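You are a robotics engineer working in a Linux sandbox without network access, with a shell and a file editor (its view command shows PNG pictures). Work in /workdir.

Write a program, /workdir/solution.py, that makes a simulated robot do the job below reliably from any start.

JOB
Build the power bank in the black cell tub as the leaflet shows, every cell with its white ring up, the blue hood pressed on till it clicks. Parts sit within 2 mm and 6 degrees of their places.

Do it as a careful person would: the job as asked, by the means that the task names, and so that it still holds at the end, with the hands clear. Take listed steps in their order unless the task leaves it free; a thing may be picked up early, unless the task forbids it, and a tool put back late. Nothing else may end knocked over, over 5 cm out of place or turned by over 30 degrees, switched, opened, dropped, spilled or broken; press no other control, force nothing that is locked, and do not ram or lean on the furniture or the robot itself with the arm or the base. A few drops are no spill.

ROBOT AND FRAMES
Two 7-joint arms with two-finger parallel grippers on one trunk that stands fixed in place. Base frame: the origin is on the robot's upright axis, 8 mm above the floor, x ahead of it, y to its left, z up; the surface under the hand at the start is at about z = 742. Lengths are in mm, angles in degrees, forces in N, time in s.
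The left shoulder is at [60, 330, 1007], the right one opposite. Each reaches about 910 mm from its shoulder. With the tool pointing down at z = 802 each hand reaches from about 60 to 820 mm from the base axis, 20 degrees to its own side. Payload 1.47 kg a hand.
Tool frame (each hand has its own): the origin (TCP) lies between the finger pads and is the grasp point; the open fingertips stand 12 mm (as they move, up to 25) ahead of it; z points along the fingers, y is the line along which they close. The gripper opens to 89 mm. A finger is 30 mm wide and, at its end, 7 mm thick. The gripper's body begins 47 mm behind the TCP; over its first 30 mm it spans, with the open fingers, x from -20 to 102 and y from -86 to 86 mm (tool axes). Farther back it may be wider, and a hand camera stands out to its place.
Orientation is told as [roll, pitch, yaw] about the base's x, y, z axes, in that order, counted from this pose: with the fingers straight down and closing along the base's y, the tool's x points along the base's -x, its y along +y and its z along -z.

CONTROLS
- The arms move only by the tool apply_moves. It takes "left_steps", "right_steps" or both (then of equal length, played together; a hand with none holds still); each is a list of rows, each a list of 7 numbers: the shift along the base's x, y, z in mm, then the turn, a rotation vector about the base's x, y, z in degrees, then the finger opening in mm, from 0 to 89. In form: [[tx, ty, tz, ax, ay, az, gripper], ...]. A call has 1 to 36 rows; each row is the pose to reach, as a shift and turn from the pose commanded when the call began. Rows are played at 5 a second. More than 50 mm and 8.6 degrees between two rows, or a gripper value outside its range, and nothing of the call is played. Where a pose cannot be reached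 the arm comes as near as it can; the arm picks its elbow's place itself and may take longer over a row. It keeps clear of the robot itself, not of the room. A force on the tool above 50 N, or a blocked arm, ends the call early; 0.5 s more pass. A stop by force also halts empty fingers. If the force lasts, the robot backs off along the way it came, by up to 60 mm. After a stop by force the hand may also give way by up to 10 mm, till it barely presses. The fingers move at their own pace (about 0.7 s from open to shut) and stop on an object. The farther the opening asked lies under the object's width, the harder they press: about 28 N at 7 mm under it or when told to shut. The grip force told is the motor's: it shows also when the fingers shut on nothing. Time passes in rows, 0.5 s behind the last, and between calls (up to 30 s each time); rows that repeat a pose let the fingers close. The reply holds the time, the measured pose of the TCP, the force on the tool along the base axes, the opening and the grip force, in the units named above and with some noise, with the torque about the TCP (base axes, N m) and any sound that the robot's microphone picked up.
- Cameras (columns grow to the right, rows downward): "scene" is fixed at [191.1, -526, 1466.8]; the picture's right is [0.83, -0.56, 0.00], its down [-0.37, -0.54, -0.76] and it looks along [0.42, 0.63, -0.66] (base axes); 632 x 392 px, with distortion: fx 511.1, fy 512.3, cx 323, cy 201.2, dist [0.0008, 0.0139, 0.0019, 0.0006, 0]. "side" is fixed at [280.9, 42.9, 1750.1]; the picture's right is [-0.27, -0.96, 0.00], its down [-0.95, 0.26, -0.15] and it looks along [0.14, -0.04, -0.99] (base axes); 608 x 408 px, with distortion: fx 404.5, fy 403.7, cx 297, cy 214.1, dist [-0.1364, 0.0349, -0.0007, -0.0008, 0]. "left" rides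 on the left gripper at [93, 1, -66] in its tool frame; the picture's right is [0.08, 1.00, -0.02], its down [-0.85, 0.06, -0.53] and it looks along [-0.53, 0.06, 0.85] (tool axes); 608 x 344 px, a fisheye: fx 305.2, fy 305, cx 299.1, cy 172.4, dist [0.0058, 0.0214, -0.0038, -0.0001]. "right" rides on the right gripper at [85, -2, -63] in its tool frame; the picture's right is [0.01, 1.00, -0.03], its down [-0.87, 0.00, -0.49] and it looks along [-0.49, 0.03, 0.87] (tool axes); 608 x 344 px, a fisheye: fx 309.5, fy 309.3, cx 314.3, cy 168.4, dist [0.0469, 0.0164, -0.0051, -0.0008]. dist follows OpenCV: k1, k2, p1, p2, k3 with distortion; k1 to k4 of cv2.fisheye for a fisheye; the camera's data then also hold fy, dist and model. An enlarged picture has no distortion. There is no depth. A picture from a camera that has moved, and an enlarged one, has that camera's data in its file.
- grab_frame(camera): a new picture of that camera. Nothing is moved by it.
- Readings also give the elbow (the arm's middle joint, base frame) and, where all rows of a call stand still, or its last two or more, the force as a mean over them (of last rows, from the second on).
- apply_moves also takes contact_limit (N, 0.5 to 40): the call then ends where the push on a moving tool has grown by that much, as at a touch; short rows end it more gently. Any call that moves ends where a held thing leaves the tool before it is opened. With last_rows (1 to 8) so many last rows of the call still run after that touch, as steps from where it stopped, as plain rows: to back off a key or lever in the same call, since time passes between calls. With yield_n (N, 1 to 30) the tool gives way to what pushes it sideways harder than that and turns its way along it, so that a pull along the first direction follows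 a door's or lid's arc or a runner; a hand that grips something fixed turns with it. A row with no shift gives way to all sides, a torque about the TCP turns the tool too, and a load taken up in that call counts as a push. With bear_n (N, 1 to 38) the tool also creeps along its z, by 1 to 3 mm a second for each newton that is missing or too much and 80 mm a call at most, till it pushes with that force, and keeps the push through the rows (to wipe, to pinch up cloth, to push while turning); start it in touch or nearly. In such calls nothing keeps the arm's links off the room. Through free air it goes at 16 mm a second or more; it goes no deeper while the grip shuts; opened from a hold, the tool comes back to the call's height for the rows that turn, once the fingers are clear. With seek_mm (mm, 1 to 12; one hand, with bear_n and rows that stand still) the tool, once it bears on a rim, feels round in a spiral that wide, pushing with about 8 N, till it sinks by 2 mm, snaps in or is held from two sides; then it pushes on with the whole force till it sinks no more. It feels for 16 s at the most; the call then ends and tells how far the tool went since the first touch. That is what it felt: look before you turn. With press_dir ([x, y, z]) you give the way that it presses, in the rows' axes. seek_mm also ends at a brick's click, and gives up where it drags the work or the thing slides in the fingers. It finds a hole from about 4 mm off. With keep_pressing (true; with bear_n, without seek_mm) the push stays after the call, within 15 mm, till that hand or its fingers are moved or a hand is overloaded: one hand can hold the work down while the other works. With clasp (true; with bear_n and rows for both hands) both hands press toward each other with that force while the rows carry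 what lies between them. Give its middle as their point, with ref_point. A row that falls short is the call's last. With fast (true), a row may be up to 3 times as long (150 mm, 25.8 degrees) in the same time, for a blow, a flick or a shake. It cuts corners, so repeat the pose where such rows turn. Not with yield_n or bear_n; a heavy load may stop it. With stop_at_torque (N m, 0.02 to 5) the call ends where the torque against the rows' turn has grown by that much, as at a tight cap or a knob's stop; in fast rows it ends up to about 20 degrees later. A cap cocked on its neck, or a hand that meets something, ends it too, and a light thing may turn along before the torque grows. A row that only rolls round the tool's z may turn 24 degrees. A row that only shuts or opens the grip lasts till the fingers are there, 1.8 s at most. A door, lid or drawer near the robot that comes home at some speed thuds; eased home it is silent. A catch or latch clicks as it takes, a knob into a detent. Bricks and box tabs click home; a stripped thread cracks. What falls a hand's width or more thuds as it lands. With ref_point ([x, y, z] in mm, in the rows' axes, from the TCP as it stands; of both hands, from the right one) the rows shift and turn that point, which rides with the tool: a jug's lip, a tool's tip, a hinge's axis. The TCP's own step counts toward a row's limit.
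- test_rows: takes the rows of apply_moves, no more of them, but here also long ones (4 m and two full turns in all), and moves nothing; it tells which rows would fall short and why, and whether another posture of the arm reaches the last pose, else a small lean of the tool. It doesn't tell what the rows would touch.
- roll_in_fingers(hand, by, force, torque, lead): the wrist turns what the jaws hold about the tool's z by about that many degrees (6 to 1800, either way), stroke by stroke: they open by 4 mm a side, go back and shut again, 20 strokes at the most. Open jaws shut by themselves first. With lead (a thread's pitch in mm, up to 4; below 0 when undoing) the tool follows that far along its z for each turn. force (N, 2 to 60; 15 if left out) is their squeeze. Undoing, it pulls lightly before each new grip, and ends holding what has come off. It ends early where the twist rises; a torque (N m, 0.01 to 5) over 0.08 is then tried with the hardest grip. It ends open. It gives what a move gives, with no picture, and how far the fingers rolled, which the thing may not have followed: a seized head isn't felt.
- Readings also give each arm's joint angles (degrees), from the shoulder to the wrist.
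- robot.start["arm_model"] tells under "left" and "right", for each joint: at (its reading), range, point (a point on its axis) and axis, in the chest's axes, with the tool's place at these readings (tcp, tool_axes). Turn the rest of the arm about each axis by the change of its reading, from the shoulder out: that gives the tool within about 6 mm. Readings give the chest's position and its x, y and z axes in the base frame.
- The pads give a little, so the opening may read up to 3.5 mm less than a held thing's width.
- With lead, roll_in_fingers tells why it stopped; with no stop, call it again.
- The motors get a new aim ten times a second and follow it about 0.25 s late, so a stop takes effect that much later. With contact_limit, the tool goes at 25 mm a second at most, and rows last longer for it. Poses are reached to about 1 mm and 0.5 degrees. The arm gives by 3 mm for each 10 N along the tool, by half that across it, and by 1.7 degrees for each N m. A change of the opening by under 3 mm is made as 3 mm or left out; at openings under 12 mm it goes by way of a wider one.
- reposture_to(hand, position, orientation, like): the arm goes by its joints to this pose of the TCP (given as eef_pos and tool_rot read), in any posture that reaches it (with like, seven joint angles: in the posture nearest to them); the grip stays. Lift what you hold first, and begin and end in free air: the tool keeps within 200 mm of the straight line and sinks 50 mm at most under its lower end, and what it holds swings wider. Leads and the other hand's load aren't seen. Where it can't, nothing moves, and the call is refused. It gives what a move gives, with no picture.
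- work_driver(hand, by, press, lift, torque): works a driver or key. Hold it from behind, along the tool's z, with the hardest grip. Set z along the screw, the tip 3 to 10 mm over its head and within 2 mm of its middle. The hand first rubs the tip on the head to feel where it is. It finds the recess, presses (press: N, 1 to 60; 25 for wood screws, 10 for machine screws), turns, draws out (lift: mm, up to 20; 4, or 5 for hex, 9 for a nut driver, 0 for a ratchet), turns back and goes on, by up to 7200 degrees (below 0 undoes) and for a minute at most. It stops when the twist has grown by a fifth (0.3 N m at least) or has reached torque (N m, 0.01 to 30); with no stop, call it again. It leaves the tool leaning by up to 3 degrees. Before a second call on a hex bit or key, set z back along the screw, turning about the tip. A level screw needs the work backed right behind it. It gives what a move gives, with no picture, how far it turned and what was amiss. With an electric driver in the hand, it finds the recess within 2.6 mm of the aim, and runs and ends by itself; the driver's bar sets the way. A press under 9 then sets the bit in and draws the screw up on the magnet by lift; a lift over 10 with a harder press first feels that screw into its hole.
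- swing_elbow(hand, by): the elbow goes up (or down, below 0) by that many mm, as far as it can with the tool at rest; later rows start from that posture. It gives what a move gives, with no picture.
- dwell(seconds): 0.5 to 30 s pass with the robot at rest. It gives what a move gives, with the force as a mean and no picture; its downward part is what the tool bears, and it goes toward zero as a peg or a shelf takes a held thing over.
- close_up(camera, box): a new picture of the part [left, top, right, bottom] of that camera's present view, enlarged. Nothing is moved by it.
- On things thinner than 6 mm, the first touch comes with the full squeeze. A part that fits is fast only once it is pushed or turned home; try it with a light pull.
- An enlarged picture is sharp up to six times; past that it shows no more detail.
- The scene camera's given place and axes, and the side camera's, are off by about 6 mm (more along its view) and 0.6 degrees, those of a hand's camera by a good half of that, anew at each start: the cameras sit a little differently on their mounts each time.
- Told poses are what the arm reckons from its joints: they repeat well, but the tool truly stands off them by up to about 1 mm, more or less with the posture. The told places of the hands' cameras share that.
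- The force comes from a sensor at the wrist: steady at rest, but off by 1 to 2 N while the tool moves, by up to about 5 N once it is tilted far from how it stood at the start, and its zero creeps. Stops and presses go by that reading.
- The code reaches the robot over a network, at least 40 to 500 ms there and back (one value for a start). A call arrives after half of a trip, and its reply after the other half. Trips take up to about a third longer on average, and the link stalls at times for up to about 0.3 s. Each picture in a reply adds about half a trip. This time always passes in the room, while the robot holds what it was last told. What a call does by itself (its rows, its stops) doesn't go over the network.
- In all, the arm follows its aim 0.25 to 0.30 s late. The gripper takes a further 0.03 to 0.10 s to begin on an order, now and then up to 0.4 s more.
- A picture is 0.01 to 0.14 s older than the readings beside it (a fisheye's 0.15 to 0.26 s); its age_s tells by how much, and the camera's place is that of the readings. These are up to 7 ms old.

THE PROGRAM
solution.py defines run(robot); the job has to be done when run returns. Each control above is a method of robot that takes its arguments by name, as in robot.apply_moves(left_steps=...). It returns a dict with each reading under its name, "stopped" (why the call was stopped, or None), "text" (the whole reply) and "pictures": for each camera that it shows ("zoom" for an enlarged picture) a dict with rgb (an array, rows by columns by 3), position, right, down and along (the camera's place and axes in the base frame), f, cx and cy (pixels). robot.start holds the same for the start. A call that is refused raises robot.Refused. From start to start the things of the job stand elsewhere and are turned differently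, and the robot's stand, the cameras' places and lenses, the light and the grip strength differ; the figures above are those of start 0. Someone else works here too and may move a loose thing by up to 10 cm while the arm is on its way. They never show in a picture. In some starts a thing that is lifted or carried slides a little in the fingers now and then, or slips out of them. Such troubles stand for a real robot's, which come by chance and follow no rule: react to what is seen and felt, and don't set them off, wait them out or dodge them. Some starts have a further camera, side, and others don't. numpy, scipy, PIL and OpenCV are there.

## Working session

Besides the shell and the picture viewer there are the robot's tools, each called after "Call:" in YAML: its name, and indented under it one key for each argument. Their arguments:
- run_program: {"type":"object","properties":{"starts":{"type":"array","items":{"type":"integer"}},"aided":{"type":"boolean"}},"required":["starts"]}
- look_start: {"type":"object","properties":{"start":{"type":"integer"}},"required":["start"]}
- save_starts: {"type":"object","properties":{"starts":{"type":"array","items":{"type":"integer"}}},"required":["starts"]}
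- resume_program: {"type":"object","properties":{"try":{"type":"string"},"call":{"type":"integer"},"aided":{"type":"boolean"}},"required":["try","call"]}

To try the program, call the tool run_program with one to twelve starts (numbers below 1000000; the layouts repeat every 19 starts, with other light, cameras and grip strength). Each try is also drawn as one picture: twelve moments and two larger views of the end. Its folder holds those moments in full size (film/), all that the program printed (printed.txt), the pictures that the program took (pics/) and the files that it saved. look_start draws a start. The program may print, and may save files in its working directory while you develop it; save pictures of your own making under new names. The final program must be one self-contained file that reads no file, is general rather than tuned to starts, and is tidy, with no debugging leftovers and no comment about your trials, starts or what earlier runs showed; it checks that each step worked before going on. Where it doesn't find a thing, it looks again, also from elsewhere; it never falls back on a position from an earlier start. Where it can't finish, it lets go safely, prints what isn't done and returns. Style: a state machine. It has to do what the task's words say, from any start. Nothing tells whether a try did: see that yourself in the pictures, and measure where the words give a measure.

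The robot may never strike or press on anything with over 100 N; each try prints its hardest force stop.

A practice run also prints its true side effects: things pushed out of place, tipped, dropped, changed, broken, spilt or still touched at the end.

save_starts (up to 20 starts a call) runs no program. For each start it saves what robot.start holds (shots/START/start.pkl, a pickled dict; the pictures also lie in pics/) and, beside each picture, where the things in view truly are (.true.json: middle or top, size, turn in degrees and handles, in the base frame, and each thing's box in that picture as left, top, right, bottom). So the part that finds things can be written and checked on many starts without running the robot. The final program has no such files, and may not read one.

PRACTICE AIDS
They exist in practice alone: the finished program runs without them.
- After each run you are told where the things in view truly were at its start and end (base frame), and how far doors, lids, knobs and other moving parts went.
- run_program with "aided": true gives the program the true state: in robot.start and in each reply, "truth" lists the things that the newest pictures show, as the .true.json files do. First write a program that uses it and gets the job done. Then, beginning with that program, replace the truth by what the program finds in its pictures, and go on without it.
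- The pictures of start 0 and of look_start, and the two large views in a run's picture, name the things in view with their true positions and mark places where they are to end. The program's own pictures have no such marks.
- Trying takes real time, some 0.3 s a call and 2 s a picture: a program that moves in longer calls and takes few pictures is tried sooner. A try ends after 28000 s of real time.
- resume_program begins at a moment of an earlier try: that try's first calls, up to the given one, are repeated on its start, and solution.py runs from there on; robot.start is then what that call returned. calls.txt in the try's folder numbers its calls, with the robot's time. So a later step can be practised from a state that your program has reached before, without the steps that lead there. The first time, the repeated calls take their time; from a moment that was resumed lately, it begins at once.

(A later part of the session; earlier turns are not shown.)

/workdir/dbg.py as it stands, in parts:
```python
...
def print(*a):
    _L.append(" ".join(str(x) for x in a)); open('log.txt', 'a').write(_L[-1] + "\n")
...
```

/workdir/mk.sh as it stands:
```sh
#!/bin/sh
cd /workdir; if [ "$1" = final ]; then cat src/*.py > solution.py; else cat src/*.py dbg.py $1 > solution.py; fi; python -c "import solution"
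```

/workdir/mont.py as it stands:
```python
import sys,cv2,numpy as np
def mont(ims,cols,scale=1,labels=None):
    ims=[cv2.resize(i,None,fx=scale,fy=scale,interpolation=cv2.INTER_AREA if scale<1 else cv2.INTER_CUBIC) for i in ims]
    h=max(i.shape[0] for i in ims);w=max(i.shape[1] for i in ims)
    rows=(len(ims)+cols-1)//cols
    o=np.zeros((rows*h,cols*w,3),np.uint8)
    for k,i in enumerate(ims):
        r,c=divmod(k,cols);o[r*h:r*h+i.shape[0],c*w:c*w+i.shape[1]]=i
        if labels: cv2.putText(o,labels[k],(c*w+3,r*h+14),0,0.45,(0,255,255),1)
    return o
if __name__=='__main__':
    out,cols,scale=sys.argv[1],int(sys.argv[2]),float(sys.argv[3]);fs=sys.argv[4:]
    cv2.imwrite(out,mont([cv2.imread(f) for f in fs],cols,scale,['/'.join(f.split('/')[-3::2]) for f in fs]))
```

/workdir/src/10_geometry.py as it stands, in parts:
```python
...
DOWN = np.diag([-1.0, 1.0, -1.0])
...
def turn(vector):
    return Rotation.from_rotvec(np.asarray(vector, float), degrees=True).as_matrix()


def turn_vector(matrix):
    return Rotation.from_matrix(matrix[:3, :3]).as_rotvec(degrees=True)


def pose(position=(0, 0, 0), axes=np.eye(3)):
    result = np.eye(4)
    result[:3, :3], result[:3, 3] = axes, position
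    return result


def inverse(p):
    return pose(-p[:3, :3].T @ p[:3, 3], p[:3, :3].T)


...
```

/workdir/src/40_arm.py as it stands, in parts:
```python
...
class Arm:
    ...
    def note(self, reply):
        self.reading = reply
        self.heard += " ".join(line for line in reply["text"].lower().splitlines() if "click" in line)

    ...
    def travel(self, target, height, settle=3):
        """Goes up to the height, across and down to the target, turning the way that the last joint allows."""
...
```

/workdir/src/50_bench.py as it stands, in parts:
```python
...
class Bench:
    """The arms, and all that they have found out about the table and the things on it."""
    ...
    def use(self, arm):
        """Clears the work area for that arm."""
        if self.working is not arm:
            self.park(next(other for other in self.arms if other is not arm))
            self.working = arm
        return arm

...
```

```bash
cd /workdir && cut -c1-230 runs/009_start0/log.txt
```

```text
SURVEY cell  t=0 cpu=0
   v0 ight 1.00 62 [ 0.64 -0.41  0.94] [0.04 0.   0.99]
     mv [ 0.43 -0.16  4.16] [ 0.   0.2 -0.2] F [-0.3  0.5  0.8] w 0.0 3 left joints allow a turn about the tool's z of: [200.0, -150.0] stopped in row 13 (left hand): the force on the tool changed by as much as was asked; the comm
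   v1 ight 1.00 58 [ 0.3  -0.26  0.58] [ 0.01 -0.    0.46]
     mv [0.16 0.61 4.05] [-0.3  0.   0. ] F [0.3 0.5 0.5] w 0.0 3 right joints allow a turn about the tool's z of: [160.0, -240.0] stopped in row 13 (right hand): the force on the tool changed by as much as was asked; the commande
   v2 rec hood[ 554. -164.] 0.86 263
   v3 rec tub[589.  66.] 0.98 201
   v4 rec frame[343.  -9.] 0.83 377
   v5 rec board[410. -26.] 0.97 471
   v6 rec button[463. -68.] 1.00 83
   v7 rec gauge[472. -21.] 1.00 441
  scale 1.0034 table 743.1 [('left', array([-1.03, -0.05, -3.57])), ('right', array([ 0.14, -0.27,  0.92]))]
CHOOSE cell right t=106 cpu=5
PLAN cell right t=106 cpu=5
   right w18 final True [438.  94. 828.] lean [ 0. -0.] yaw -90 strain 0.0 [585.  77. 839.] lean [-0. -0.] yaw 139 strain 0.1
APPROACH cell right t=106 cpu=5
   v8 loc 0.86 140 [ 0.26 -0.73  0.89] [ 0.03  0.03 -0.45]
   v9 loc 0.80 175 [ 0.13  0.85 -0.35] [-0.06  0.01 -4.83]
   joint 0.82 [438.71  92.37 747.92] tilt [-0.07  0.14] yaw -94.11
GRASP cell right t=117 cpu=6
     mv [ 0.49 -0.07 -0.31] [ 0.1  0.  -0. ] F [0.1 0.3 0.2] w 29.7 5 right joints allow a turn about the tool's z of: [250.0, -170.0]
     mv [-0.51  0.03 -0.31] [ 0.1  0.  -0. ] F [0.2 0.3 0.1] w 29.7 5 right joints allow a turn about the tool's z of: [250.0, -170.0]
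     mv [-0.25  0.01 -0.05] [0.05 0.1  0.  ] F [-0.1  0.2  0.1] w 18.3 right joints allow a turn about the tool's z of: [250.0, -170.0]
     mv [ 0.09 -0.07  0.19] [-0.2  0.2 -0. ] F [ 0.3  0.  -0.1] w 18.3 right joints allow a turn about the tool's z of: [250.0, -140.0]
ALIGN cell right t=123 cpu=6
   v10 loc 0.81 611 [2.14 1.   0.9 ] [-0.07  0.01  0.15]
   v11 loc 0.82 458 [ 0.4  -0.28 -1.02] [0.05 0.08 0.02]
   joint 0.79 [608.15  86.82 743.36] tilt [ 0.31 -0.14] yaw 48.94
   v12 hold 0.99 161 [ 0.26 -1.03  0.02] [-0.84  0.14 -0.36]
INSERT cell right t=132 cpu=6
     mv [ 0.85 -0.31 31.18] [-0.06 -0.22  0.01] F [ 0.2  0.3 -0.3] w 18.3 4 right joints allow a turn about the tool's z of: [120.0, -260.0]
     mv [ 1.07 -0.12 30.37] [-0.06 -0.22  0.01] F [ 0.1  0.4 -0.3] w 18.3 4 right joints allow a turn about the tool's z of: [120.0, -260.0]
     mv [-0.66  0.99 27.88] [0.34 0.28 0.01] F [ 0.1  0.2 -0.5] w 18.3 4 right joints allow a turn about the tool's z of: [120.0, -260.0]
     mv [ 0.07 -0.11 24.18] [-0.06  0.28  0.01] F [ 0.2  0.1 -0.5] w 18.3 4 right joints allow a turn about the tool's z of: [120.0, -260.0]
     mv [ 0.04 -0.29 11.88] [-0.06 -0.22  0.01] F [ 0.2  0.1 -0.4] w 18.3 6 right joints allow a turn about the tool's z of: [120.0, -260.0]
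     mv [ 0.11 -0.23 11.88] [-0.06 -0.22  0.01] F [0.1 0.1 0.2] w 23.7 right joints allow a turn about the tool's z of: [120.0, -260.0]
     mv [ 0.8  -0.37 32.68] [-0.16 -0.22  0.01] F [ 0.   0.3 -0.3] w 23.7 right joints allow a turn about the tool's z of: [120.0, -260.0]
CHECK cell right t=143 cpu=6
   v13 loc 1.00 120 [-0.31 -0.07  0.34] [ 0.05 -0.04 -0.57]
   v14 loc 0.99 109 [-0.58  0.37  0.36] [-0.   -0.06 -1.81]
   joint 0.99 [585.91  78.86 745.37] tilt [ 0.14 -0.33] yaw 136.36
CHECK cell (array([ 1.32,  0.15, -1.1 ]), array([-0.3,  0. , -2.6]))
CHOOSE cell right t=148 cpu=6
PLAN cell right t=148 cpu=6
   left w18 final True [439. 142. 828.] lean [ 0. -0.] yaw 180 strain 0.0 [601.  93. 838.] lean [0. 0.] yaw 139 strain 0.0
APPROACH cell left t=53 cpu=6
   v15 loc 0.87 142 [0.1  0.35 1.61] [ 0.2   0.02 -1.2 ]
   v16 loc 0.74 174 [ 0.88 -0.09 -0.01] [ 0.04 -0.    0.28]
   joint 0.80 [438.77 142.66 749.24] tilt [ 0.05 -0.22] yaw 179.87
GRASP cell left t=161 cpu=7
     mv [ 0.23  0.04 -0.72] [ 0.2 -0.  -0.2] F [-0.4  0.7 -0.1] w 30.0 5 left joints allow a turn about the tool's z of: [200.0, -150.0]
     mv [ 0.33 -0.16  0.28] [-0.2  0.3  0.3] F [-0.6  0.7  0. ] w 30.0 5 left joints allow a turn about the tool's z of: [200.0, -150.0]
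     mv [ 0.17 -0.08  0.24] [-0.1   0.15  0.15] F [-0.6  0.7 -0.1] w 18.3 left joints allow a turn about the tool's z of: [200.0, -150.0]
     mv [-0.67 -0.36  0.08] [ 0.  -0.4  0.3] F [-0.4  0.3 -0.4] w 18.3 left joints allow a turn about the tool's z of: [200.0, -150.0]
ALIGN cell left t=168 cpu=7
   v17 loc 0.81 538 [-0.05  0.25  1.44] [-0.01  0.02 -0.65]
   v18 loc 0.71 453 [ 0.54 -0.27  0.2 ] [0.05 0.04 0.1 ]
   joint 0.71 [608.14  87.2  743.6 ] tilt [ 0.43 -0.16] yaw 48.36
   v19 hold 0.91 163 [ 0.09 -1.1   0.02] [0.01 0.25 0.13]
INSERT cell left t=174 cpu=7
     mv [ 0.62 -0.5  32.07] [-0.11 -0.07 -0.12] F [-0.6  0.3 -0.7] w 18.3 4 left joints allow a turn about the tool's z of: [160.0, -220.0]
     mv [ 0.59  0.55 29.67] [-0.11 -0.07 -0.12] F [-0.5  0.4 -0.7] w 18.3 4 left joints allow a turn about the tool's z of: [160.0, -220.0]
     mv [-0.58 -1.01 28.78] [-0.1  -0.07  0.38] F [-0.5  0.3 -0.7] w 18.3 4 left joints allow a turn about the tool's z of: [160.0, -220.0]
     mv [ 0.75  0.45 22.97] [-0.11 -0.07 -0.12] F [-0.7  0.5 -0.6] w 18.3 4 left joints allow a turn about the tool's z of: [160.0, -230.0]
     mv [ 0.89  0.48 12.67] [-0.11 -0.07 -0.12] F [-0.8  0.4 -0.5] w 18.3 6 left joints allow a turn about the tool's z of: [160.0, -230.0]
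     mv [ 0.65  0.55 12.67] [ 0.19  0.03 -0.12] F [-0.6  0.2  0.1] w 23.1 left joints allow a turn about the tool's z of: [160.0, -230.0]
     mv [ 1.22  0.3  33.37] [ 0.19  0.03 -0.12] F [-0.6  0.4 -0.3] w 23.1 left joints allow a turn about the tool's z of: [160.0, -220.0]
CHECK cell left t=187 cpu=7
   v20 loc 1.00 119 [-0.43  0.86  0.74] [ 0.15 -0.12  0.03]
   v21 loc 0.99 108 [-0.44  0.48  0.39] [ 0.03 -0.05  0.2 ]
   joint 0.99 [599.3   95.69 746.01] tilt [ 0.21 -0.35] yaw 139.42
CHECK cell (array([ 2.03, -0.46, -0.69]), array([-0.3,  0. ,  1.1]))
CHOOSE cell left t=191 cpu=7
PLAN cell left t=191 cpu=7
   left w18 final True [390.  95. 828.] lean [ 0. -0.] yaw 180 strain 0.0 [615. 109. 838.] lean [0. 0.] yaw 138 strain 0.0
APPROACH cell left t=191 cpu=7
   v22 loc 0.87 142 [-0.    0.13  1.43] [ 0.18  0.01 -0.74]
   v23 loc 0.72 174 [ 0.56 -0.23  0.04] [0.03 0.   3.44]
   joint 0.78 [389.41  94.47 749.6 ] tilt [0.04 0.02] yaw -174.77
GRASP cell left t=198 cpu=8
     mv [ 0.79 -0.27 -0.38] [-0.3  0.2 -0.1] F [-0.8  0.4  0. ] w 29.1 5 left joints allow a turn about the tool's z of: [210.0, -140.0]
     mv [-0.51 -0.27  0.12] [ 0.2 -0.1 -0.1] F [-0.6  0.4  0.3] w 29.1 5 left joints allow a turn about the tool's z of: [210.0, -140.0]
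     mv [-0.15 -0.14  0.16] [-0.   -0.05 -0.05] F [-0.6  0.2  0.4] w 18.3 left joints allow a turn about the tool's z of: [210.0, -140.0]
     mv [-0.81  0.23 -0.08] [ 0.2 -0.1 -0.1] F [-0.5  0.5 -0.6] w 18.3 left joints allow a turn about the tool's z of: [210.0, -130.0]
ALIGN cell left t=204 cpu=8
   v24 loc 0.77 464 [0.14 1.7  1.1 ] [-0.01  0.02  1.85]
   v25 loc 0.70 397 [ 0.05 -0.26  0.69] [0.07 0.03 0.04]
   joint 0.72 [608.3   88.89 745.06] tilt [ 0.51 -0.25] yaw 50.19
   v26 hold 0.90 162 [ 0.34 -1.18 -0.54] [0.63 0.32 0.2 ]
INSERT cell left t=210 cpu=8
     mv [ 0.64 -0.59 32.04] [-0.12 -0.2   0.11] F [-0.8  0.6 -0.2] w 18.3 4 left joints allow a turn about the tool's z of: [160.0, -230.0]
     mv [-0.06  0.33 29.26] [-0.22  0.3   0.11] F [-0.6  0.4 -0.1] w 18.3 4 left joints allow a turn about the tool's z of: [160.0, -230.0]
     mv [-0.01  0.21 28.56] [ 0.38 -0.1   0.11] F [-0.8  0.6 -0.4] w 18.3 4 left joints allow a turn about the tool's z of: [160.0, -230.0]
     mv [ 0.31  0.33 25.04] [-0.12 -0.1   0.11] F [-0.3 -0.4  1.8] w 18.3 4 left joints allow a turn about the tool's z of: [160.0, -230.0]
     mv [ 0.99 -0.05 10.84] [-0.12 -0.2   0.11] F [-0.5  0.4 -0.6] w 18.3 6 left joints allow a turn about the tool's z of: [160.0, -230.0]
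     mv [ 1.   -0.04 11.04] [-0.12 -0.2  -0.39] F [-0.5  0.2  0. ] w 23.7 left joints allow a turn about the tool's z of: [160.0, -230.0]
     mv [ 0.49  0.06 31.24] [-0.12 -0.1  -0.39] F [-0.7  0.1  0.3] w 23.7 left joints allow a turn about the tool's z of: [160.0, -230.0]
CHECK cell left t=223 cpu=8
   v27 loc 1.00 116 [-0.41  1.05 -0.21] [ 0.16 -0.18  2.82]
   v28 loc 0.97 109 [-1.01  0.77  0.01] [ 0.03 -0.06  4.28]
   joint 0.98 [611.82 113.49 745.5 ] tilt [ 0.2  -0.48] yaw 146.78
CHECK cell (array([ 2.81, -0.68, -2.65]), array([-0.4,  0.1,  6.6]))
CHOOSE cell left t=228 cpu=8
PLAN cell left t=228 cpu=8
   left w18 final True [391. 143. 828.] lean [ 0. -0.] yaw 180 strain 0.0 [604.  66. 840.] lean [0. 1.] yaw 140 strain 0.0
APPROACH cell left t=228 cpu=8
   v29 loc 0.87 142 [0.08 0.27 1.34] [ 0.17  0.03 -1.92]
   v30 loc 0.75 174 [ 0.53 -0.09 -0.14] [ 0.05 -0.   -0.36]
   joint 0.79 [390.32 143.43 749.47] tilt [ 0.06 -0.16] yaw -3.04
GRASP cell left t=234 cpu=9
     mv [ 0.48  0.17 -0.25] [ 0.2  0.1 -0.3] F [-0.5  0.5  0.2] w 29.7 5 left joints allow a turn about the tool's z of: [210.0, -140.0]
     mv [-0.32 -0.83 -0.35] [-0.1 -0.2  0.2] F [-0.5  0.5  0.1] w 29.7 5 left joints allow a turn about the tool's z of: [210.0, -140.0]
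     mv [-0.16 -0.42 -0.08] [-0.05 -0.1   0.1 ] F [-0.4  0.4  0.2] w 18.3 left joints allow a turn about the tool's z of: [210.0, -140.0]
     mv [ 0.58 -0.03  0.45] [ 0.1  0.1 -0.1] F [-0.2  0.  -0.4] w 18.3 left joints allow a turn about the tool's z of: [250.0, -140.0]
ALIGN cell left t=240 cpu=9
   v31 loc 0.84 363 [-0.72  0.74  0.27] [-0.03 -0.05  1.43]
   v32 loc 0.78 328 [ 0.4  -0.51  0.11] [ 0.04  0.01 -0.01]
   joint 0.80 [607.61  89.81 744.05] tilt [ 0.48 -0.22] yaw 51.54
   v33 hold 0.77 164 [ 0.46 -0.59 -0.11] [ 0.28 -0.51 -0.13]
INSERT cell left t=246 cpu=9
     mv [ 0.45 -0.65 31.55] [ 0.37 -0.24 -0.06] F [-0.5  0.3 -0.3] w 18.3 4 left joints allow a turn about the tool's z of: [170.0, -220.0]
     mv [-0.58  0.42 29.65] [-0.24  0.26 -0.06] F [-0.7  0.2 -0.3] w 18.3 4 left joints allow a turn about the tool's z of: [170.0, -220.0]
     mv [-0.55 -0.72 28.45] [-0.24  0.26 -0.06] F [-0.8  0.3 -0.4] w 18.3 4 left joints allow a turn about the tool's z of: [170.0, -220.0]
     mv [-0.15  0.12 23.85] [ 0.16 -0.34  0.44] F [-1.3 -0.8  0. ] w 18.3 4 left joints allow a turn about the tool's z of: [170.0, -220.0]
     mv [ 0.27  0.53 12.35] [ 0.26 -0.34  0.44] F [-0.7  0.4 -0.3] w 18.3 6 left joints allow a turn about the tool's z of: [190.0, -220.0]
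     mv [ 0.27  0.53 12.25] [ 0.26 -0.34  0.44] F [-0.7  0.5  0.1] w 23.7 left joints allow a turn about the tool's z of: [190.0, -220.0]
     mv [ 0.09  0.62 32.45] [ 0.36 -0.34  0.34] F [-0.6  0.4 -0.2] w 23.7 left joints allow a turn about the tool's z of: [170.0, -220.0]
CHECK cell left t=259 cpu=9
   v34 loc 0.80 118 [0.99 0.41 0.81] [ 0.09 -0.1  -5.02]
   v35 loc 0.80 107 [-0.59  0.57  0.2 ] [ 0.01 -0.04 -0.21]
   joint 0.79 [602.91  68.58 746.21] tilt [ 0.32 -0.25] yaw -44.28
CHECK cell (array([-0.72,  0.91, -0.81]), array([ 0.1, -0.1, -5.8]))
CHOOSE cell left t=264 cpu=9
PLAN cell left t=264 cpu=9
   left w18 final True [341.  95. 828.] lean [ 0. -0.] yaw 90 strain 0.0 [616.  83. 839.] lean [0. 0.] yaw 142 strain 0.0
APPROACH cell left t=264 cpu=9
   v36 loc 0.91 142 [-0.42 -0.35  1.26] [ 0.05 -0.03 -4.73]
   v37 loc 0.71 174 [-0.16 -0.72  0.27] [ 0.   -0.05  3.81]
   joint 0.79 [340.66  95.42 749.57] tilt [-0.02 -0.09] yaw 87.99
GRASP cell left t=270 cpu=9
     mv [-0.06  0.18 -0.55] [0.1 0.  0.1] F [-0.4  0.3  0.2] w 29.7 5 left joints allow a turn about the tool's z of: [130.0, -220.0]
     mv [ 0.14 -0.32  0.35] [0.1 0.  0.1] F [-0.4  0.5  0.3] w 29.7 5 left joints allow a turn about the tool's z of: [130.0, -220.0]
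     mv [ 0.07 -0.16  0.18] [ 0.05 -0.1   0.05] F [-0.3  0.5  0.2] w 18.3 left joints allow a turn about the tool's z of: [130.0, -220.0]
     mv [ 0.34 -0.52 -0.15] [ 0.1 -0.1  0.2] F [-0.5  0.6  0. ] w 10.5 left joints allow a turn about the tool's z of: [170.0, -220.0] stopped in row 4 (left hand): the held thing left the tool; the commanded pose is now the measu
Setback: a part slipped out of the fingers
RECOVER cell left t=276 cpu=9
GIVE_UP cell left t=276 cpu=9
Not done: cell, cell, frame, board, gauge, button, hood - a part slipped out of the fingers
```

```bash
cd /workdir && cat > t_q.py <<'E'

def run(robot):
    b=Bench(robot); a=b.arms[0]; b.use(a)
    a.travel(pose([500.3,80.6,930.2],turn(Z*139.2)@DOWN),950)
    def step(d,n=3):
        r=robot.apply_moves(left_steps=[list(d)+[89]]*n); return r['left_eef_pos']+r['left_tool_rot']
    for ax,st in ((0,.2),(1,.2),(2,-.2),(5,.1),(3,.1)):
        d=[0]*6; d[ax]=st
        o=np.array([step(d) for _ in range(14)]); d[ax]=-st
        o=np.r_[o,[step(d) for _ in range(14)]]
        print('axis',ax)
        for k in range(6):
            if k==ax or np.ptp(o[:,k])>.25: print('  ',k,*o[:,k])
    rng=np.random.default_rng(0)
    for i in range(16): print(step([*rng.uniform(-30,30,3),*rng.uniform(-2,2,3)],4))
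E
./mk.sh t_q.py
```

```text
(no output)
```

Call:
run_program:
  starts: [0,1]
  aided: true

```text
start 0: the program crashed; ended at 0 s after 1 calls; force stops 0; side effects: none; picture: runs/010_start0/film.png
truly, at the start (base frame, mm): black cell tub middle [608.0, 87.0, 757.0], turned 49.0 degrees; green round cell middle [342.0, 144.0, 781.0], turned -13.0 degrees; green round cell middle [341.0, 95.0, 781.0], turned -177.0 degrees; green round cell middle [391.0, 143.0, 781.0], turned 111.0 degrees; green round cell middle [390.0, 94.0, 781.0], turned 145.0 degrees; green round cell middle [439.0, 142.0, 781.0], turned -88.0 degrees; green round cell middle [439.0, 93.0, 781.0], turned 118.0 degrees; white contact frame middle [344.0, -8.0, 753.0], turned 93.0 degrees; power board middle [416.0, -35.0, 761.0], turned -97.0 degrees; charge gauge middle [471.0, -18.0, 759.0], turned -97.0 degrees; orange push button middle [465.0, -67.0, 762.0], turned 152.0 degrees; blue hood middle [572.0, -183.0, 767.0], turned 43.0 degrees; grey board rest middle [410.0, -34.0, 749.0], turned -97.0 degrees; grey cell rack middle [390.0, 119.0, 752.0], turned -91.0 degrees
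truly, at the end (base frame, mm): black cell tub middle [608.0, 87.0, 757.0], turned 49.0 degrees; green round cell middle [342.0, 144.0, 781.0], turned -13.0 degrees; green round cell middle [341.0, 95.0, 781.0], turned -177.0 degrees; green round cell middle [391.0, 143.0, 781.0], turned 111.0 degrees; green round cell middle [390.0, 94.0, 781.0], turned 145.0 degrees; green round cell middle [439.0, 142.0, 781.0], turned -88.0 degrees; green round cell middle [439.0, 93.0, 781.0], turned 118.0 degrees; white contact frame middle [344.0, -8.0, 753.0], turned 93.0 degrees; power board middle [416.0, -35.0, 761.0], turned -97.0 degrees; charge gauge middle [471.0, -18.0, 759.0], turned -97.0 degrees; orange push button middle [465.0, -67.0, 762.0], turned 152.0 degrees; blue hood middle [572.0, -183.0, 767.0], turned 43.0 degrees; grey board rest middle [410.0, -34.0, 749.0], turned -97.0 degrees; grey cell rack middle [390.0, 119.0, 752.0], turned -91.0 degrees
Traceback (most recent call last):
  File "solution.py", line 1445, in run
    b=Bench(robot); a=b.arms[0]; b.use(a)
                                 ~~~~~^^^
  File "solution.py", line 790, in use
    self.park(next(other for other in self.arms if other is not arm))
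    ~~~~~~~~~^^^^^^^^^^^^^^^^^^^^^^^^^^^^^^^^^^^^^^^^^^^^^^^^^^^^^^^^
  File "solution.py", line 785, in park
    arm.travel(arm.facing([230, 590 * arm.side, self.table + 250], 60), self.high, settle=0)
    ~~~~~~~~~~^^^^^^^^^^^^^^^^^^^^^^^^^^^^^^^^^^^^^^^^^^^^^^^^^^^^^^^^^^^^^^^^^^^^^^^^^^^^^^
  File "solution.py", line 659, in travel
    self.play(rise + way + sink + [target] * settle)
    ~~~~~~~~~^^^^^^^^^^^^^^^^^^^^^^^^^^^^^^^^^^^^^^^
  File "solution.py", line 1413, in _play2
    b = _B[0]; h = self.heard
        ~~^^^
IndexError: list index out of range

start 1: the program crashed; ended at 0 s after 1 calls; force stops 0; side effects: none; picture: runs/010_start1/film.png
truly, at the start (base frame, mm): black cell tub middle [416.0, -33.0, 758.0], turned 63.0 degrees; green round cell middle [380.0, 147.0, 781.0], turned 29.0 degrees; green round cell middle [383.0, 100.0, 781.0], turned 118.0 degrees; green round cell middle [427.0, 150.0, 781.0], turned -97.0 degrees; green round cell middle [430.0, 103.0, 781.0], turned 174.0 degrees; green round cell middle [474.0, 153.0, 781.0], turned 91.0 degrees; green round cell middle [477.0, 106.0, 781.0], turned -61.0 degrees; white contact frame middle [462.0, -110.0, 753.0], turned 70.0 degrees; power board middle [510.0, -149.0, 762.0], turned -115.0 degrees; charge gauge middle [565.0, -147.0, 760.0], turned -115.0 degrees; orange push button middle [542.0, -195.0, 762.0], turned -115.0 degrees; blue hood middle [662.0, 3.0, 767.0], turned -149.0 degrees; grey cell rack middle [428.0, 126.0, 753.0], turned -86.0 degrees; grey board rest middle [505.0, -147.0, 749.0], turned -115.0 degrees
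truly, at the end (base frame, mm): black cell tub middle [416.0, -33.0, 758.0], turned 63.0 degrees; green round cell middle [380.0, 147.0, 781.0], turned 29.0 degrees; green round cell middle [383.0, 100.0, 781.0], turned 118.0 degrees; green round cell middle [427.0, 150.0, 781.0], turned -97.0 degrees; green round cell middle [430.0, 103.0, 781.0], turned 174.0 degrees; green round cell middle [474.0, 153.0, 781.0], turned 91.0 degrees; green round cell middle [477.0, 106.0, 781.0], turned -61.0 degrees; white contact frame middle [462.0, -110.0, 753.0], turned 70.0 degrees; power board middle [510.0, -149.0, 762.0], turned -115.0 degrees; charge gauge middle [565.0, -147.0, 760.0], turned -115.0 degrees; orange push button middle [542.0, -195.0, 762.0], turned -115.0 degrees; blue hood middle [662.0, 3.0, 767.0], turned -149.0 degrees; grey cell rack middle [428.0, 126.0, 753.0], turned -86.0 degrees; grey board rest middle [505.0, -147.0, 749.0], turned -115.0 degrees
Traceback (most recent call last):
  File "solution.py", line 1445, in run
    b=Bench(robot); a=b.arms[0]; b.use(a)
                                 ~~~~~^^^
  File "solution.py", line 790, in use
    self.park(next(other for other in self.arms if other is not arm))
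    ~~~~~~~~~^^^^^^^^^^^^^^^^^^^^^^^^^^^^^^^^^^^^^^^^^^^^^^^^^^^^^^^^
  File "solution.py", line 785, in park
    arm.travel(arm.facing([230, 590 * arm.side, self.table + 250], 60), self.high, settle=0)
    ~~~~~~~~~~^^^^^^^^^^^^^^^^^^^^^^^^^^^^^^^^^^^^^^^^^^^^^^^^^^^^^^^^^^^^^^^^^^^^^^^^^^^^^^
  File "solution.py", line 659, in travel
    self.play(rise + way + sink + [target] * settle)
    ~~~~~~~~~^^^^^^^^^^^^^^^^^^^^^^^^^^^^^^^^^^^^^^^
  File "solution.py", line 1413, in _play2
    b = _B[0]; h = self.heard
        ~~^^^
IndexError: list index out of range
```

```bash
cd /workdir && cat runs/010_start0/log.txt; tail -12 runs/010_start1/log.txt; head -3 runs/010_start1/log.txt
```

```text
cat: runs/010_start0/log.txt: No such file or directory
tail: cannot open 'runs/010_start1/log.txt' for reading: No such file or directory
head: cannot open 'runs/010_start1/log.txt' for reading: No such file or directory
```

```bash
cd /workdir && sed -i 's/^    b=Bench(robot); a=/    Arm.play=_play; b=Bench(robot); a=/' t_q.py && ./mk.sh t_q.py
```

```text
(no output)
```

Call:
run_program:
  starts: [0]
  aided: true

```text
start 0: the program ran to its end; ended at 210 s after 160 calls; force stops 0; side effects: none; picture: runs/011_start0/film.png
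truly, at the start (base frame, mm): black cell tub middle [608.0, 87.0, 757.0], turned 49.0 degrees; green round cell middle [342.0, 144.0, 781.0], turned -13.0 degrees; green round cell middle [341.0, 95.0, 781.0], turned -177.0 degrees; green round cell middle [391.0, 143.0, 781.0], turned 111.0 degrees; green round cell middle [390.0, 94.0, 781.0], turned 145.0 degrees; green round cell middle [439.0, 142.0, 781.0], turned -88.0 degrees; green round cell middle [439.0, 93.0, 781.0], turned 118.0 degrees; white contact frame middle [344.0, -8.0, 753.0], turned 93.0 degrees; power board middle [416.0, -35.0, 761.0], turned -97.0 degrees; charge gauge middle [471.0, -18.0, 759.0], turned -97.0 degrees; orange push button middle [465.0, -67.0, 762.0], turned 152.0 degrees; blue hood middle [572.0, -183.0, 767.0], turned 43.0 degrees; grey board rest middle [410.0, -34.0, 749.0], turned -97.0 degrees; grey cell rack middle [390.0, 119.0, 752.0], turned -91.0 degrees
truly, at the end (base frame, mm): black cell tub middle [608.0, 87.0, 757.0], turned 49.0 degrees; green round cell middle [342.0, 144.0, 781.0], turned -13.0 degrees; green round cell middle [341.0, 95.0, 781.0], turned -177.0 degrees; green round cell middle [391.0, 143.0, 781.0], turned 111.0 degrees; green round cell middle [390.0, 94.0, 781.0], turned 145.0 degrees; green round cell middle [439.0, 142.0, 781.0], turned -88.0 degrees; green round cell middle [439.0, 93.0, 781.0], turned 118.0 degrees; white contact frame middle [344.0, -8.0, 753.0], turned 93.0 degrees; power board middle [416.0, -35.0, 761.0], turned -97.0 degrees; charge gauge middle [471.0, -18.0, 759.0], turned -97.0 degrees; orange push button middle [465.0, -67.0, 762.0], turned 152.0 degrees; blue hood middle [572.0, -183.0, 767.0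], turned 43.0 degrees; grey cell rack middle [390.0, 119.0, 752.0], turned -91.0 degrees; grey board rest middle [410.0, -34.0, 749.0], turned -97.0 degrees; leaflet middle [800.0, -49.0, 885.0], turned -97.0 degrees
```

```bash
cd /workdir && cat runs/011_start0/log.txt
```

```text
axis 0
   0 500.3 500.3 500.3 500.3 501.7 501.6 501.6 501.6 501.6 502.3 502.3 502.3 502.3 503.1 503.1 503.0 502.2 502.2 502.2 501.5 501.6 501.6 501.6 501.6 501.6 500.3 500.3 500.3
   1 80.9 80.9 80.9 80.9 81.1 81.0 81.0 81.0 81.0 80.5 80.5 80.5 80.5 81.3 81.3 81.3 80.6 80.6 80.6 81.0 81.0 81.0 80.9 80.9 80.9 80.7 80.7 80.7
   2 930.7 930.7 930.7 930.7 930.2 930.2 930.2 930.2 930.2 930.5 930.5 930.5 930.5 930.6 930.6 930.6 930.4 930.4 930.4 930.7 930.7 930.7 930.7 930.7 930.7 930.4 930.4 930.4
axis 1
   0 500.3 500.3 500.7 500.6 500.6 499.9 499.9 499.9 500.5 500.5 500.5 500.5 500.5 500.5 500.5 500.5 500.5 500.5 500.5 500.5 499.8 499.8 499.8 499.8 500.7 500.7 500.1 500.1
   1 80.7 80.7 81.7 81.7 81.7 82.2 82.2 82.2 83.0 83.0 83.0 83.0 83.0 83.0 83.0 83.0 83.0 83.0 83.0 83.0 82.0 82.1 82.1 82.0 81.5 81.5 80.9 80.9
   2 930.4 930.4 930.4 930.4 930.4 930.4 930.4 930.4 930.4 930.4 930.4 930.4 930.4 930.4 930.4 930.4 930.4 930.4 930.4 930.4 930.5 930.5 930.5 930.5 930.5 930.5 930.7 930.7
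axis 2
   0 500.1 500.1 500.1 500.1 500.1 500.1 500.1 500.1 500.1 500.1 500.1 500.0 500.0 500.0 500.0 500.0 500.0 500.4 500.3 500.3 500.3 500.3 500.3 500.2 500.3 500.3 500.3 500.2
   2 930.7 929.3 929.4 929.4 929.4 929.4 928.5 928.6 928.6 928.6 928.6 927.3 927.4 927.4 927.4 927.4 927.4 928.5 928.5 928.5 928.5 928.5 929.6 929.6 929.6 929.6 929.6 930.5
axis 5
   5 139.2 139.2 139.2 139.7 139.7 139.7 139.7 139.7 140.2 140.2 140.2 140.2 140.2 140.7 140.7 140.2 140.2 140.2 140.2 140.2 139.7 139.7 139.7 139.7 139.7 139.2 139.2 139.2
axis 3
   0 500.2 500.2 500.2 500.2 500.2 500.1 500.2 500.2 500.2 500.2 500.2 500.1 500.1 500.1 500.2 500.1 500.2 500.1 500.2 500.2 500.2 500.2 500.2 500.5 500.5 500.5 500.5 499.7
   1 80.9 80.9 80.9 80.9 80.9 80.8 80.7 80.7 80.7 80.7 80.7 80.7 80.6 80.6 80.6 80.6 80.6 80.6 80.7 80.7 80.7 80.7 80.7 81.0 81.0 81.0 81.0 81.1
   3 -0.1 -0.1 -0.1 -0.1 -0.1 -0.6 -0.5 -0.5 -0.5 -0.5 -0.5 -1.0 -1.0 -1.0 -1.0 -1.0 -1.0 -1.0 -0.6 -0.5 -0.5 -0.5 -0.5 -0.3 -0.3 -0.3 -0.3 -0.1
   4 -0.1 -0.1 -0.1 -0.1 -0.1 -0.1 -0.6 -0.6 -0.6 -0.6 -0.6 -0.7 -0.7 -0.7 -0.7 -0.7 -0.7 -0.7 -0.6 -0.6 -0.6 -0.6 -0.6 -0.3 -0.3 -0.3 -0.3 0.0
[508.5, 67.4, 902.4, 2.5, 0.4, 140.8]
[514.7, 81.3, 905.2, 1.6, -1.9, 138.8]
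[535.6, 52.6, 919.2, 3.6, -2.1, 138.7]
[524.3, 48.5, 890.7, 5.4, -1.8, 139.4]
[531.0, 41.5, 921.2, 4.3, -3.2, 140.3]
[542.3, 34.7, 898.6, 3.9, -3.7, 139.3]
[541.3, 58.4, 924.7, 4.4, -3.9, 138.7]
[547.1, 48.5, 918.6, 2.4, -4.1, 139.3]
[522.3, 68.3, 934.8, 4.3, -4.5, 137.3]
[512.5, 47.5, 932.7, 2.8, -4.4, 135.7]
[506.8, 29.2, 907.9, 2.0, -4.4, 136.4]
[488.6, 55.7, 899.6, 3.4, -3.4, 138.0]
[485.2, 82.4, 899.0, 3.9, -3.9, 139.9]
[511.6, 80.7, 914.8, 3.9, -3.9, 140.9]
[507.1, 94.6, 927.9, 1.9, -3.5, 142.1]
[532.4, 122.3, 898.9, 1.4, -6.0, 144.1]
```

```bash
cd /workdir && cat > t_q.py <<'E'

def run(robot):
    Arm.play=_play; b=Bench(robot); a=b.arms[0]; b.use(a)
    a.travel(pose([500.3,80.6,930.2],turn(Z*139.2)@DOWN),950)
    T0=a.tool; R=T0[:3,:3]
    def go(rows,**o):
        a.note(robot.apply_moves(left_steps=[[*map(float,R@r[:3]),*map(float,R@r[3:]),89] for r in np.array(rows,float)],**o)); d=inverse(T0)@a.tool; return np.r_[d[:3,3],turn_vector(d)].round(1)
    print('z steps'); 
    for s in (1,1,2,3,5,-12,12,-12): print(s,go([[0,0,s,0,0,0]]*3))
    print('z steps limit'); 
    for s in (1,2,5,-8): print(s,go([[0,0,s,0,0,0]]*3,contact_limit=4))
    print('x steps'); 
    for s in (1,-1,5,-5,20,-20): print(s,go([[s,0,0,0,0,0]]*3))
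    print('loops')
    for v,th in (((5,0),3),((5,0),3),((5,0),-3),((5,0),-3),((0,5),3),((0,5),-3),((0,3),8),((0,3),-8),((2,2),8),((2,2),-8)):
        v=np.r_[v,0.]; e=v-turn(Z*th)@v
        print(e,go([[*v,0,0,0]]*2+[[*v,0,0,th]]*2+[[*e,0,0,th]]*2+[[*e,0,0,0]]*3))
    print('turns')
    for th in (3,-3,8,-8): print(go([[0,0,0,0,0,th]]*3))
    for th in (3,-3,8,-8): print(go([[0,0,0,0,th,0]]*3))
E
./mk.sh t_q.py
```

```text
(no output)
```

Call:
run_program:
  starts: [0]
  aided: true

```text
start 0: the program ran to its end; ended at 68 s after 40 calls; force stops 0; side effects: none; picture: runs/012_start0/film.png
truly, at the start (base frame, mm): black cell tub middle [608.0, 87.0, 757.0], turned 49.0 degrees; green round cell middle [342.0, 144.0, 781.0], turned -13.0 degrees; green round cell middle [341.0, 95.0, 781.0], turned -177.0 degrees; green round cell middle [391.0, 143.0, 781.0], turned 111.0 degrees; green round cell middle [390.0, 94.0, 781.0], turned 145.0 degrees; green round cell middle [439.0, 142.0, 781.0], turned -88.0 degrees; green round cell middle [439.0, 93.0, 781.0], turned 118.0 degrees; white contact frame middle [344.0, -8.0, 753.0], turned 93.0 degrees; power board middle [416.0, -35.0, 761.0], turned -97.0 degrees; charge gauge middle [471.0, -18.0, 759.0], turned -97.0 degrees; orange push button middle [465.0, -67.0, 762.0], turned 152.0 degrees; blue hood middle [572.0, -183.0, 767.0], turned 43.0 degrees; grey board rest middle [410.0, -34.0, 749.0], turned -97.0 degrees; grey cell rack middle [390.0, 119.0, 752.0], turned -91.0 degrees
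truly, at the end (base frame, mm): black cell tub middle [608.0, 87.0, 757.0], turned 49.0 degrees; green round cell middle [342.0, 144.0, 781.0], turned -13.0 degrees; green round cell middle [341.0, 95.0, 781.0], turned -177.0 degrees; green round cell middle [391.0, 143.0, 781.0], turned 111.0 degrees; green round cell middle [390.0, 94.0, 781.0], turned 145.0 degrees; green round cell middle [439.0, 142.0, 781.0], turned -88.0 degrees; green round cell middle [439.0, 93.0, 781.0], turned 118.0 degrees; white contact frame middle [344.0, -8.0, 753.0], turned 93.0 degrees; power board middle [416.0, -35.0, 761.0], turned -97.0 degrees; charge gauge middle [471.0, -18.0, 759.0], turned -97.0 degrees; orange push button middle [465.0, -67.0, 762.0], turned 152.0 degrees; blue hood middle [572.0, -183.0, 767.0], turned 43.0 degrees; grey cell rack middle [390.0, 119.0, 752.0], turned -91.0 degrees; grey board rest middle [410.0, -34.0, 749.0], turned -97.0 degrees; leaflet middle [800.0, -49.0, 885.0], turned -97.0 degrees
```

```bash
cd /workdir && cat runs/012_start0/log.txt
```

```text
z steps
1 [-0.2  0.1  1.4  0.   0.   0. ]
1 [-0.1 -0.2  2.2  0.   0.   0. ]
2 [-0.   0.1  4.2  0.   0.   0. ]
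3 [-0.1  0.2  8.   0.  -0.1  0. ]
5 [ 0.   0.  13.2  0.  -0.1  0. ]
-12 [-0.3 -0.1  0.5  0.   0.   0. ]
12 [-0.3  0.3 12.9  0.   0.   0. ]
-12 [0.4 0.3 0.4 0.  0.  0. ]
z steps limit
1 [0.3 0.2 1.6 0.  0.  0. ]
2 [0.1 0.3 3.8 0.  0.  0. ]
5 [ 0.5  0.4  8.8  0.  -0.1  0. ]
-8 [-0.2 -0.1  0.3  0.   0.   0. ]
x steps
1 [ 1.2 -0.1  0.5  0.   0.   0. ]
-1 [ 0.1 -0.1  0.4  0.   0.   0. ]
5 [ 5.1  0.7  0.4  0.  -0.1  0. ]
-5 [-0.1  0.7  1.   0.   0.   0. ]
20 [19.9  0.4  0.6  0.   0.   0. ]
-20 [0.2 0.6 0.7 0.  0.  0. ]
loops
[ 0.01 -0.26  0.  ] [-0.1 -0.2  1.1  0.  -0.1  0.1]
[ 0.01 -0.26  0.  ] [ 0.2 -0.3  0.8  0.  -0.1  0.2]
[0.01 0.26 0.  ] [-0.1  0.5  0.7  0.  -0.1  0.1]
[0.01 0.26 0.  ] [-0.   0.4  0.7 -0.  -0.1 -0.1]
[0.26 0.01 0.  ] [ 0.2  0.6  0.6  0.  -0.1  0. ]
[-0.26  0.01  0.  ] [ 0.2  0.2  0.4  0.  -0.1  0. ]
[0.42 0.03 0.  ] [ 0.6  0.5  0.7  0.1 -0.1  0.2]
[-0.42  0.03  0.  ] [ 0.4  0.7  0.7  0.1 -0.1  0.1]
[ 0.3  -0.26  0.  ] [0.4 0.2 0.7 0.1 0.  0.1]
[-0.26  0.3   0.  ] [0.  0.  0.7 0.1 0.  0.1]
turns
[0.  0.  0.6 0.1 0.  2.9]
[ 0.  -0.1  0.6  0.1 -0.   0. ]
[0.  0.  0.6 0.1 0.  7.9]
[ 0.1 -0.1  0.5  0.1 -0.   0. ]
[ 0.3  0.2  0.5 -0.1  3.1 -0. ]
[-0.3 -0.   0.6  0.1 -0.  -0.1]
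[-0.2  0.3  0.8 -0.3  7.9 -0.1]
[ 0.   0.6  0.7  0.1  0.2 -0.1]
```

```bash
cd /workdir/runs/009_start0 && python ../../mont.py /tmp/m.png 3 0.8 v009.jpg v010.jpg v011.jpg v012.jpg v025.jpg v032.jpg
```

```text
(no output)
```

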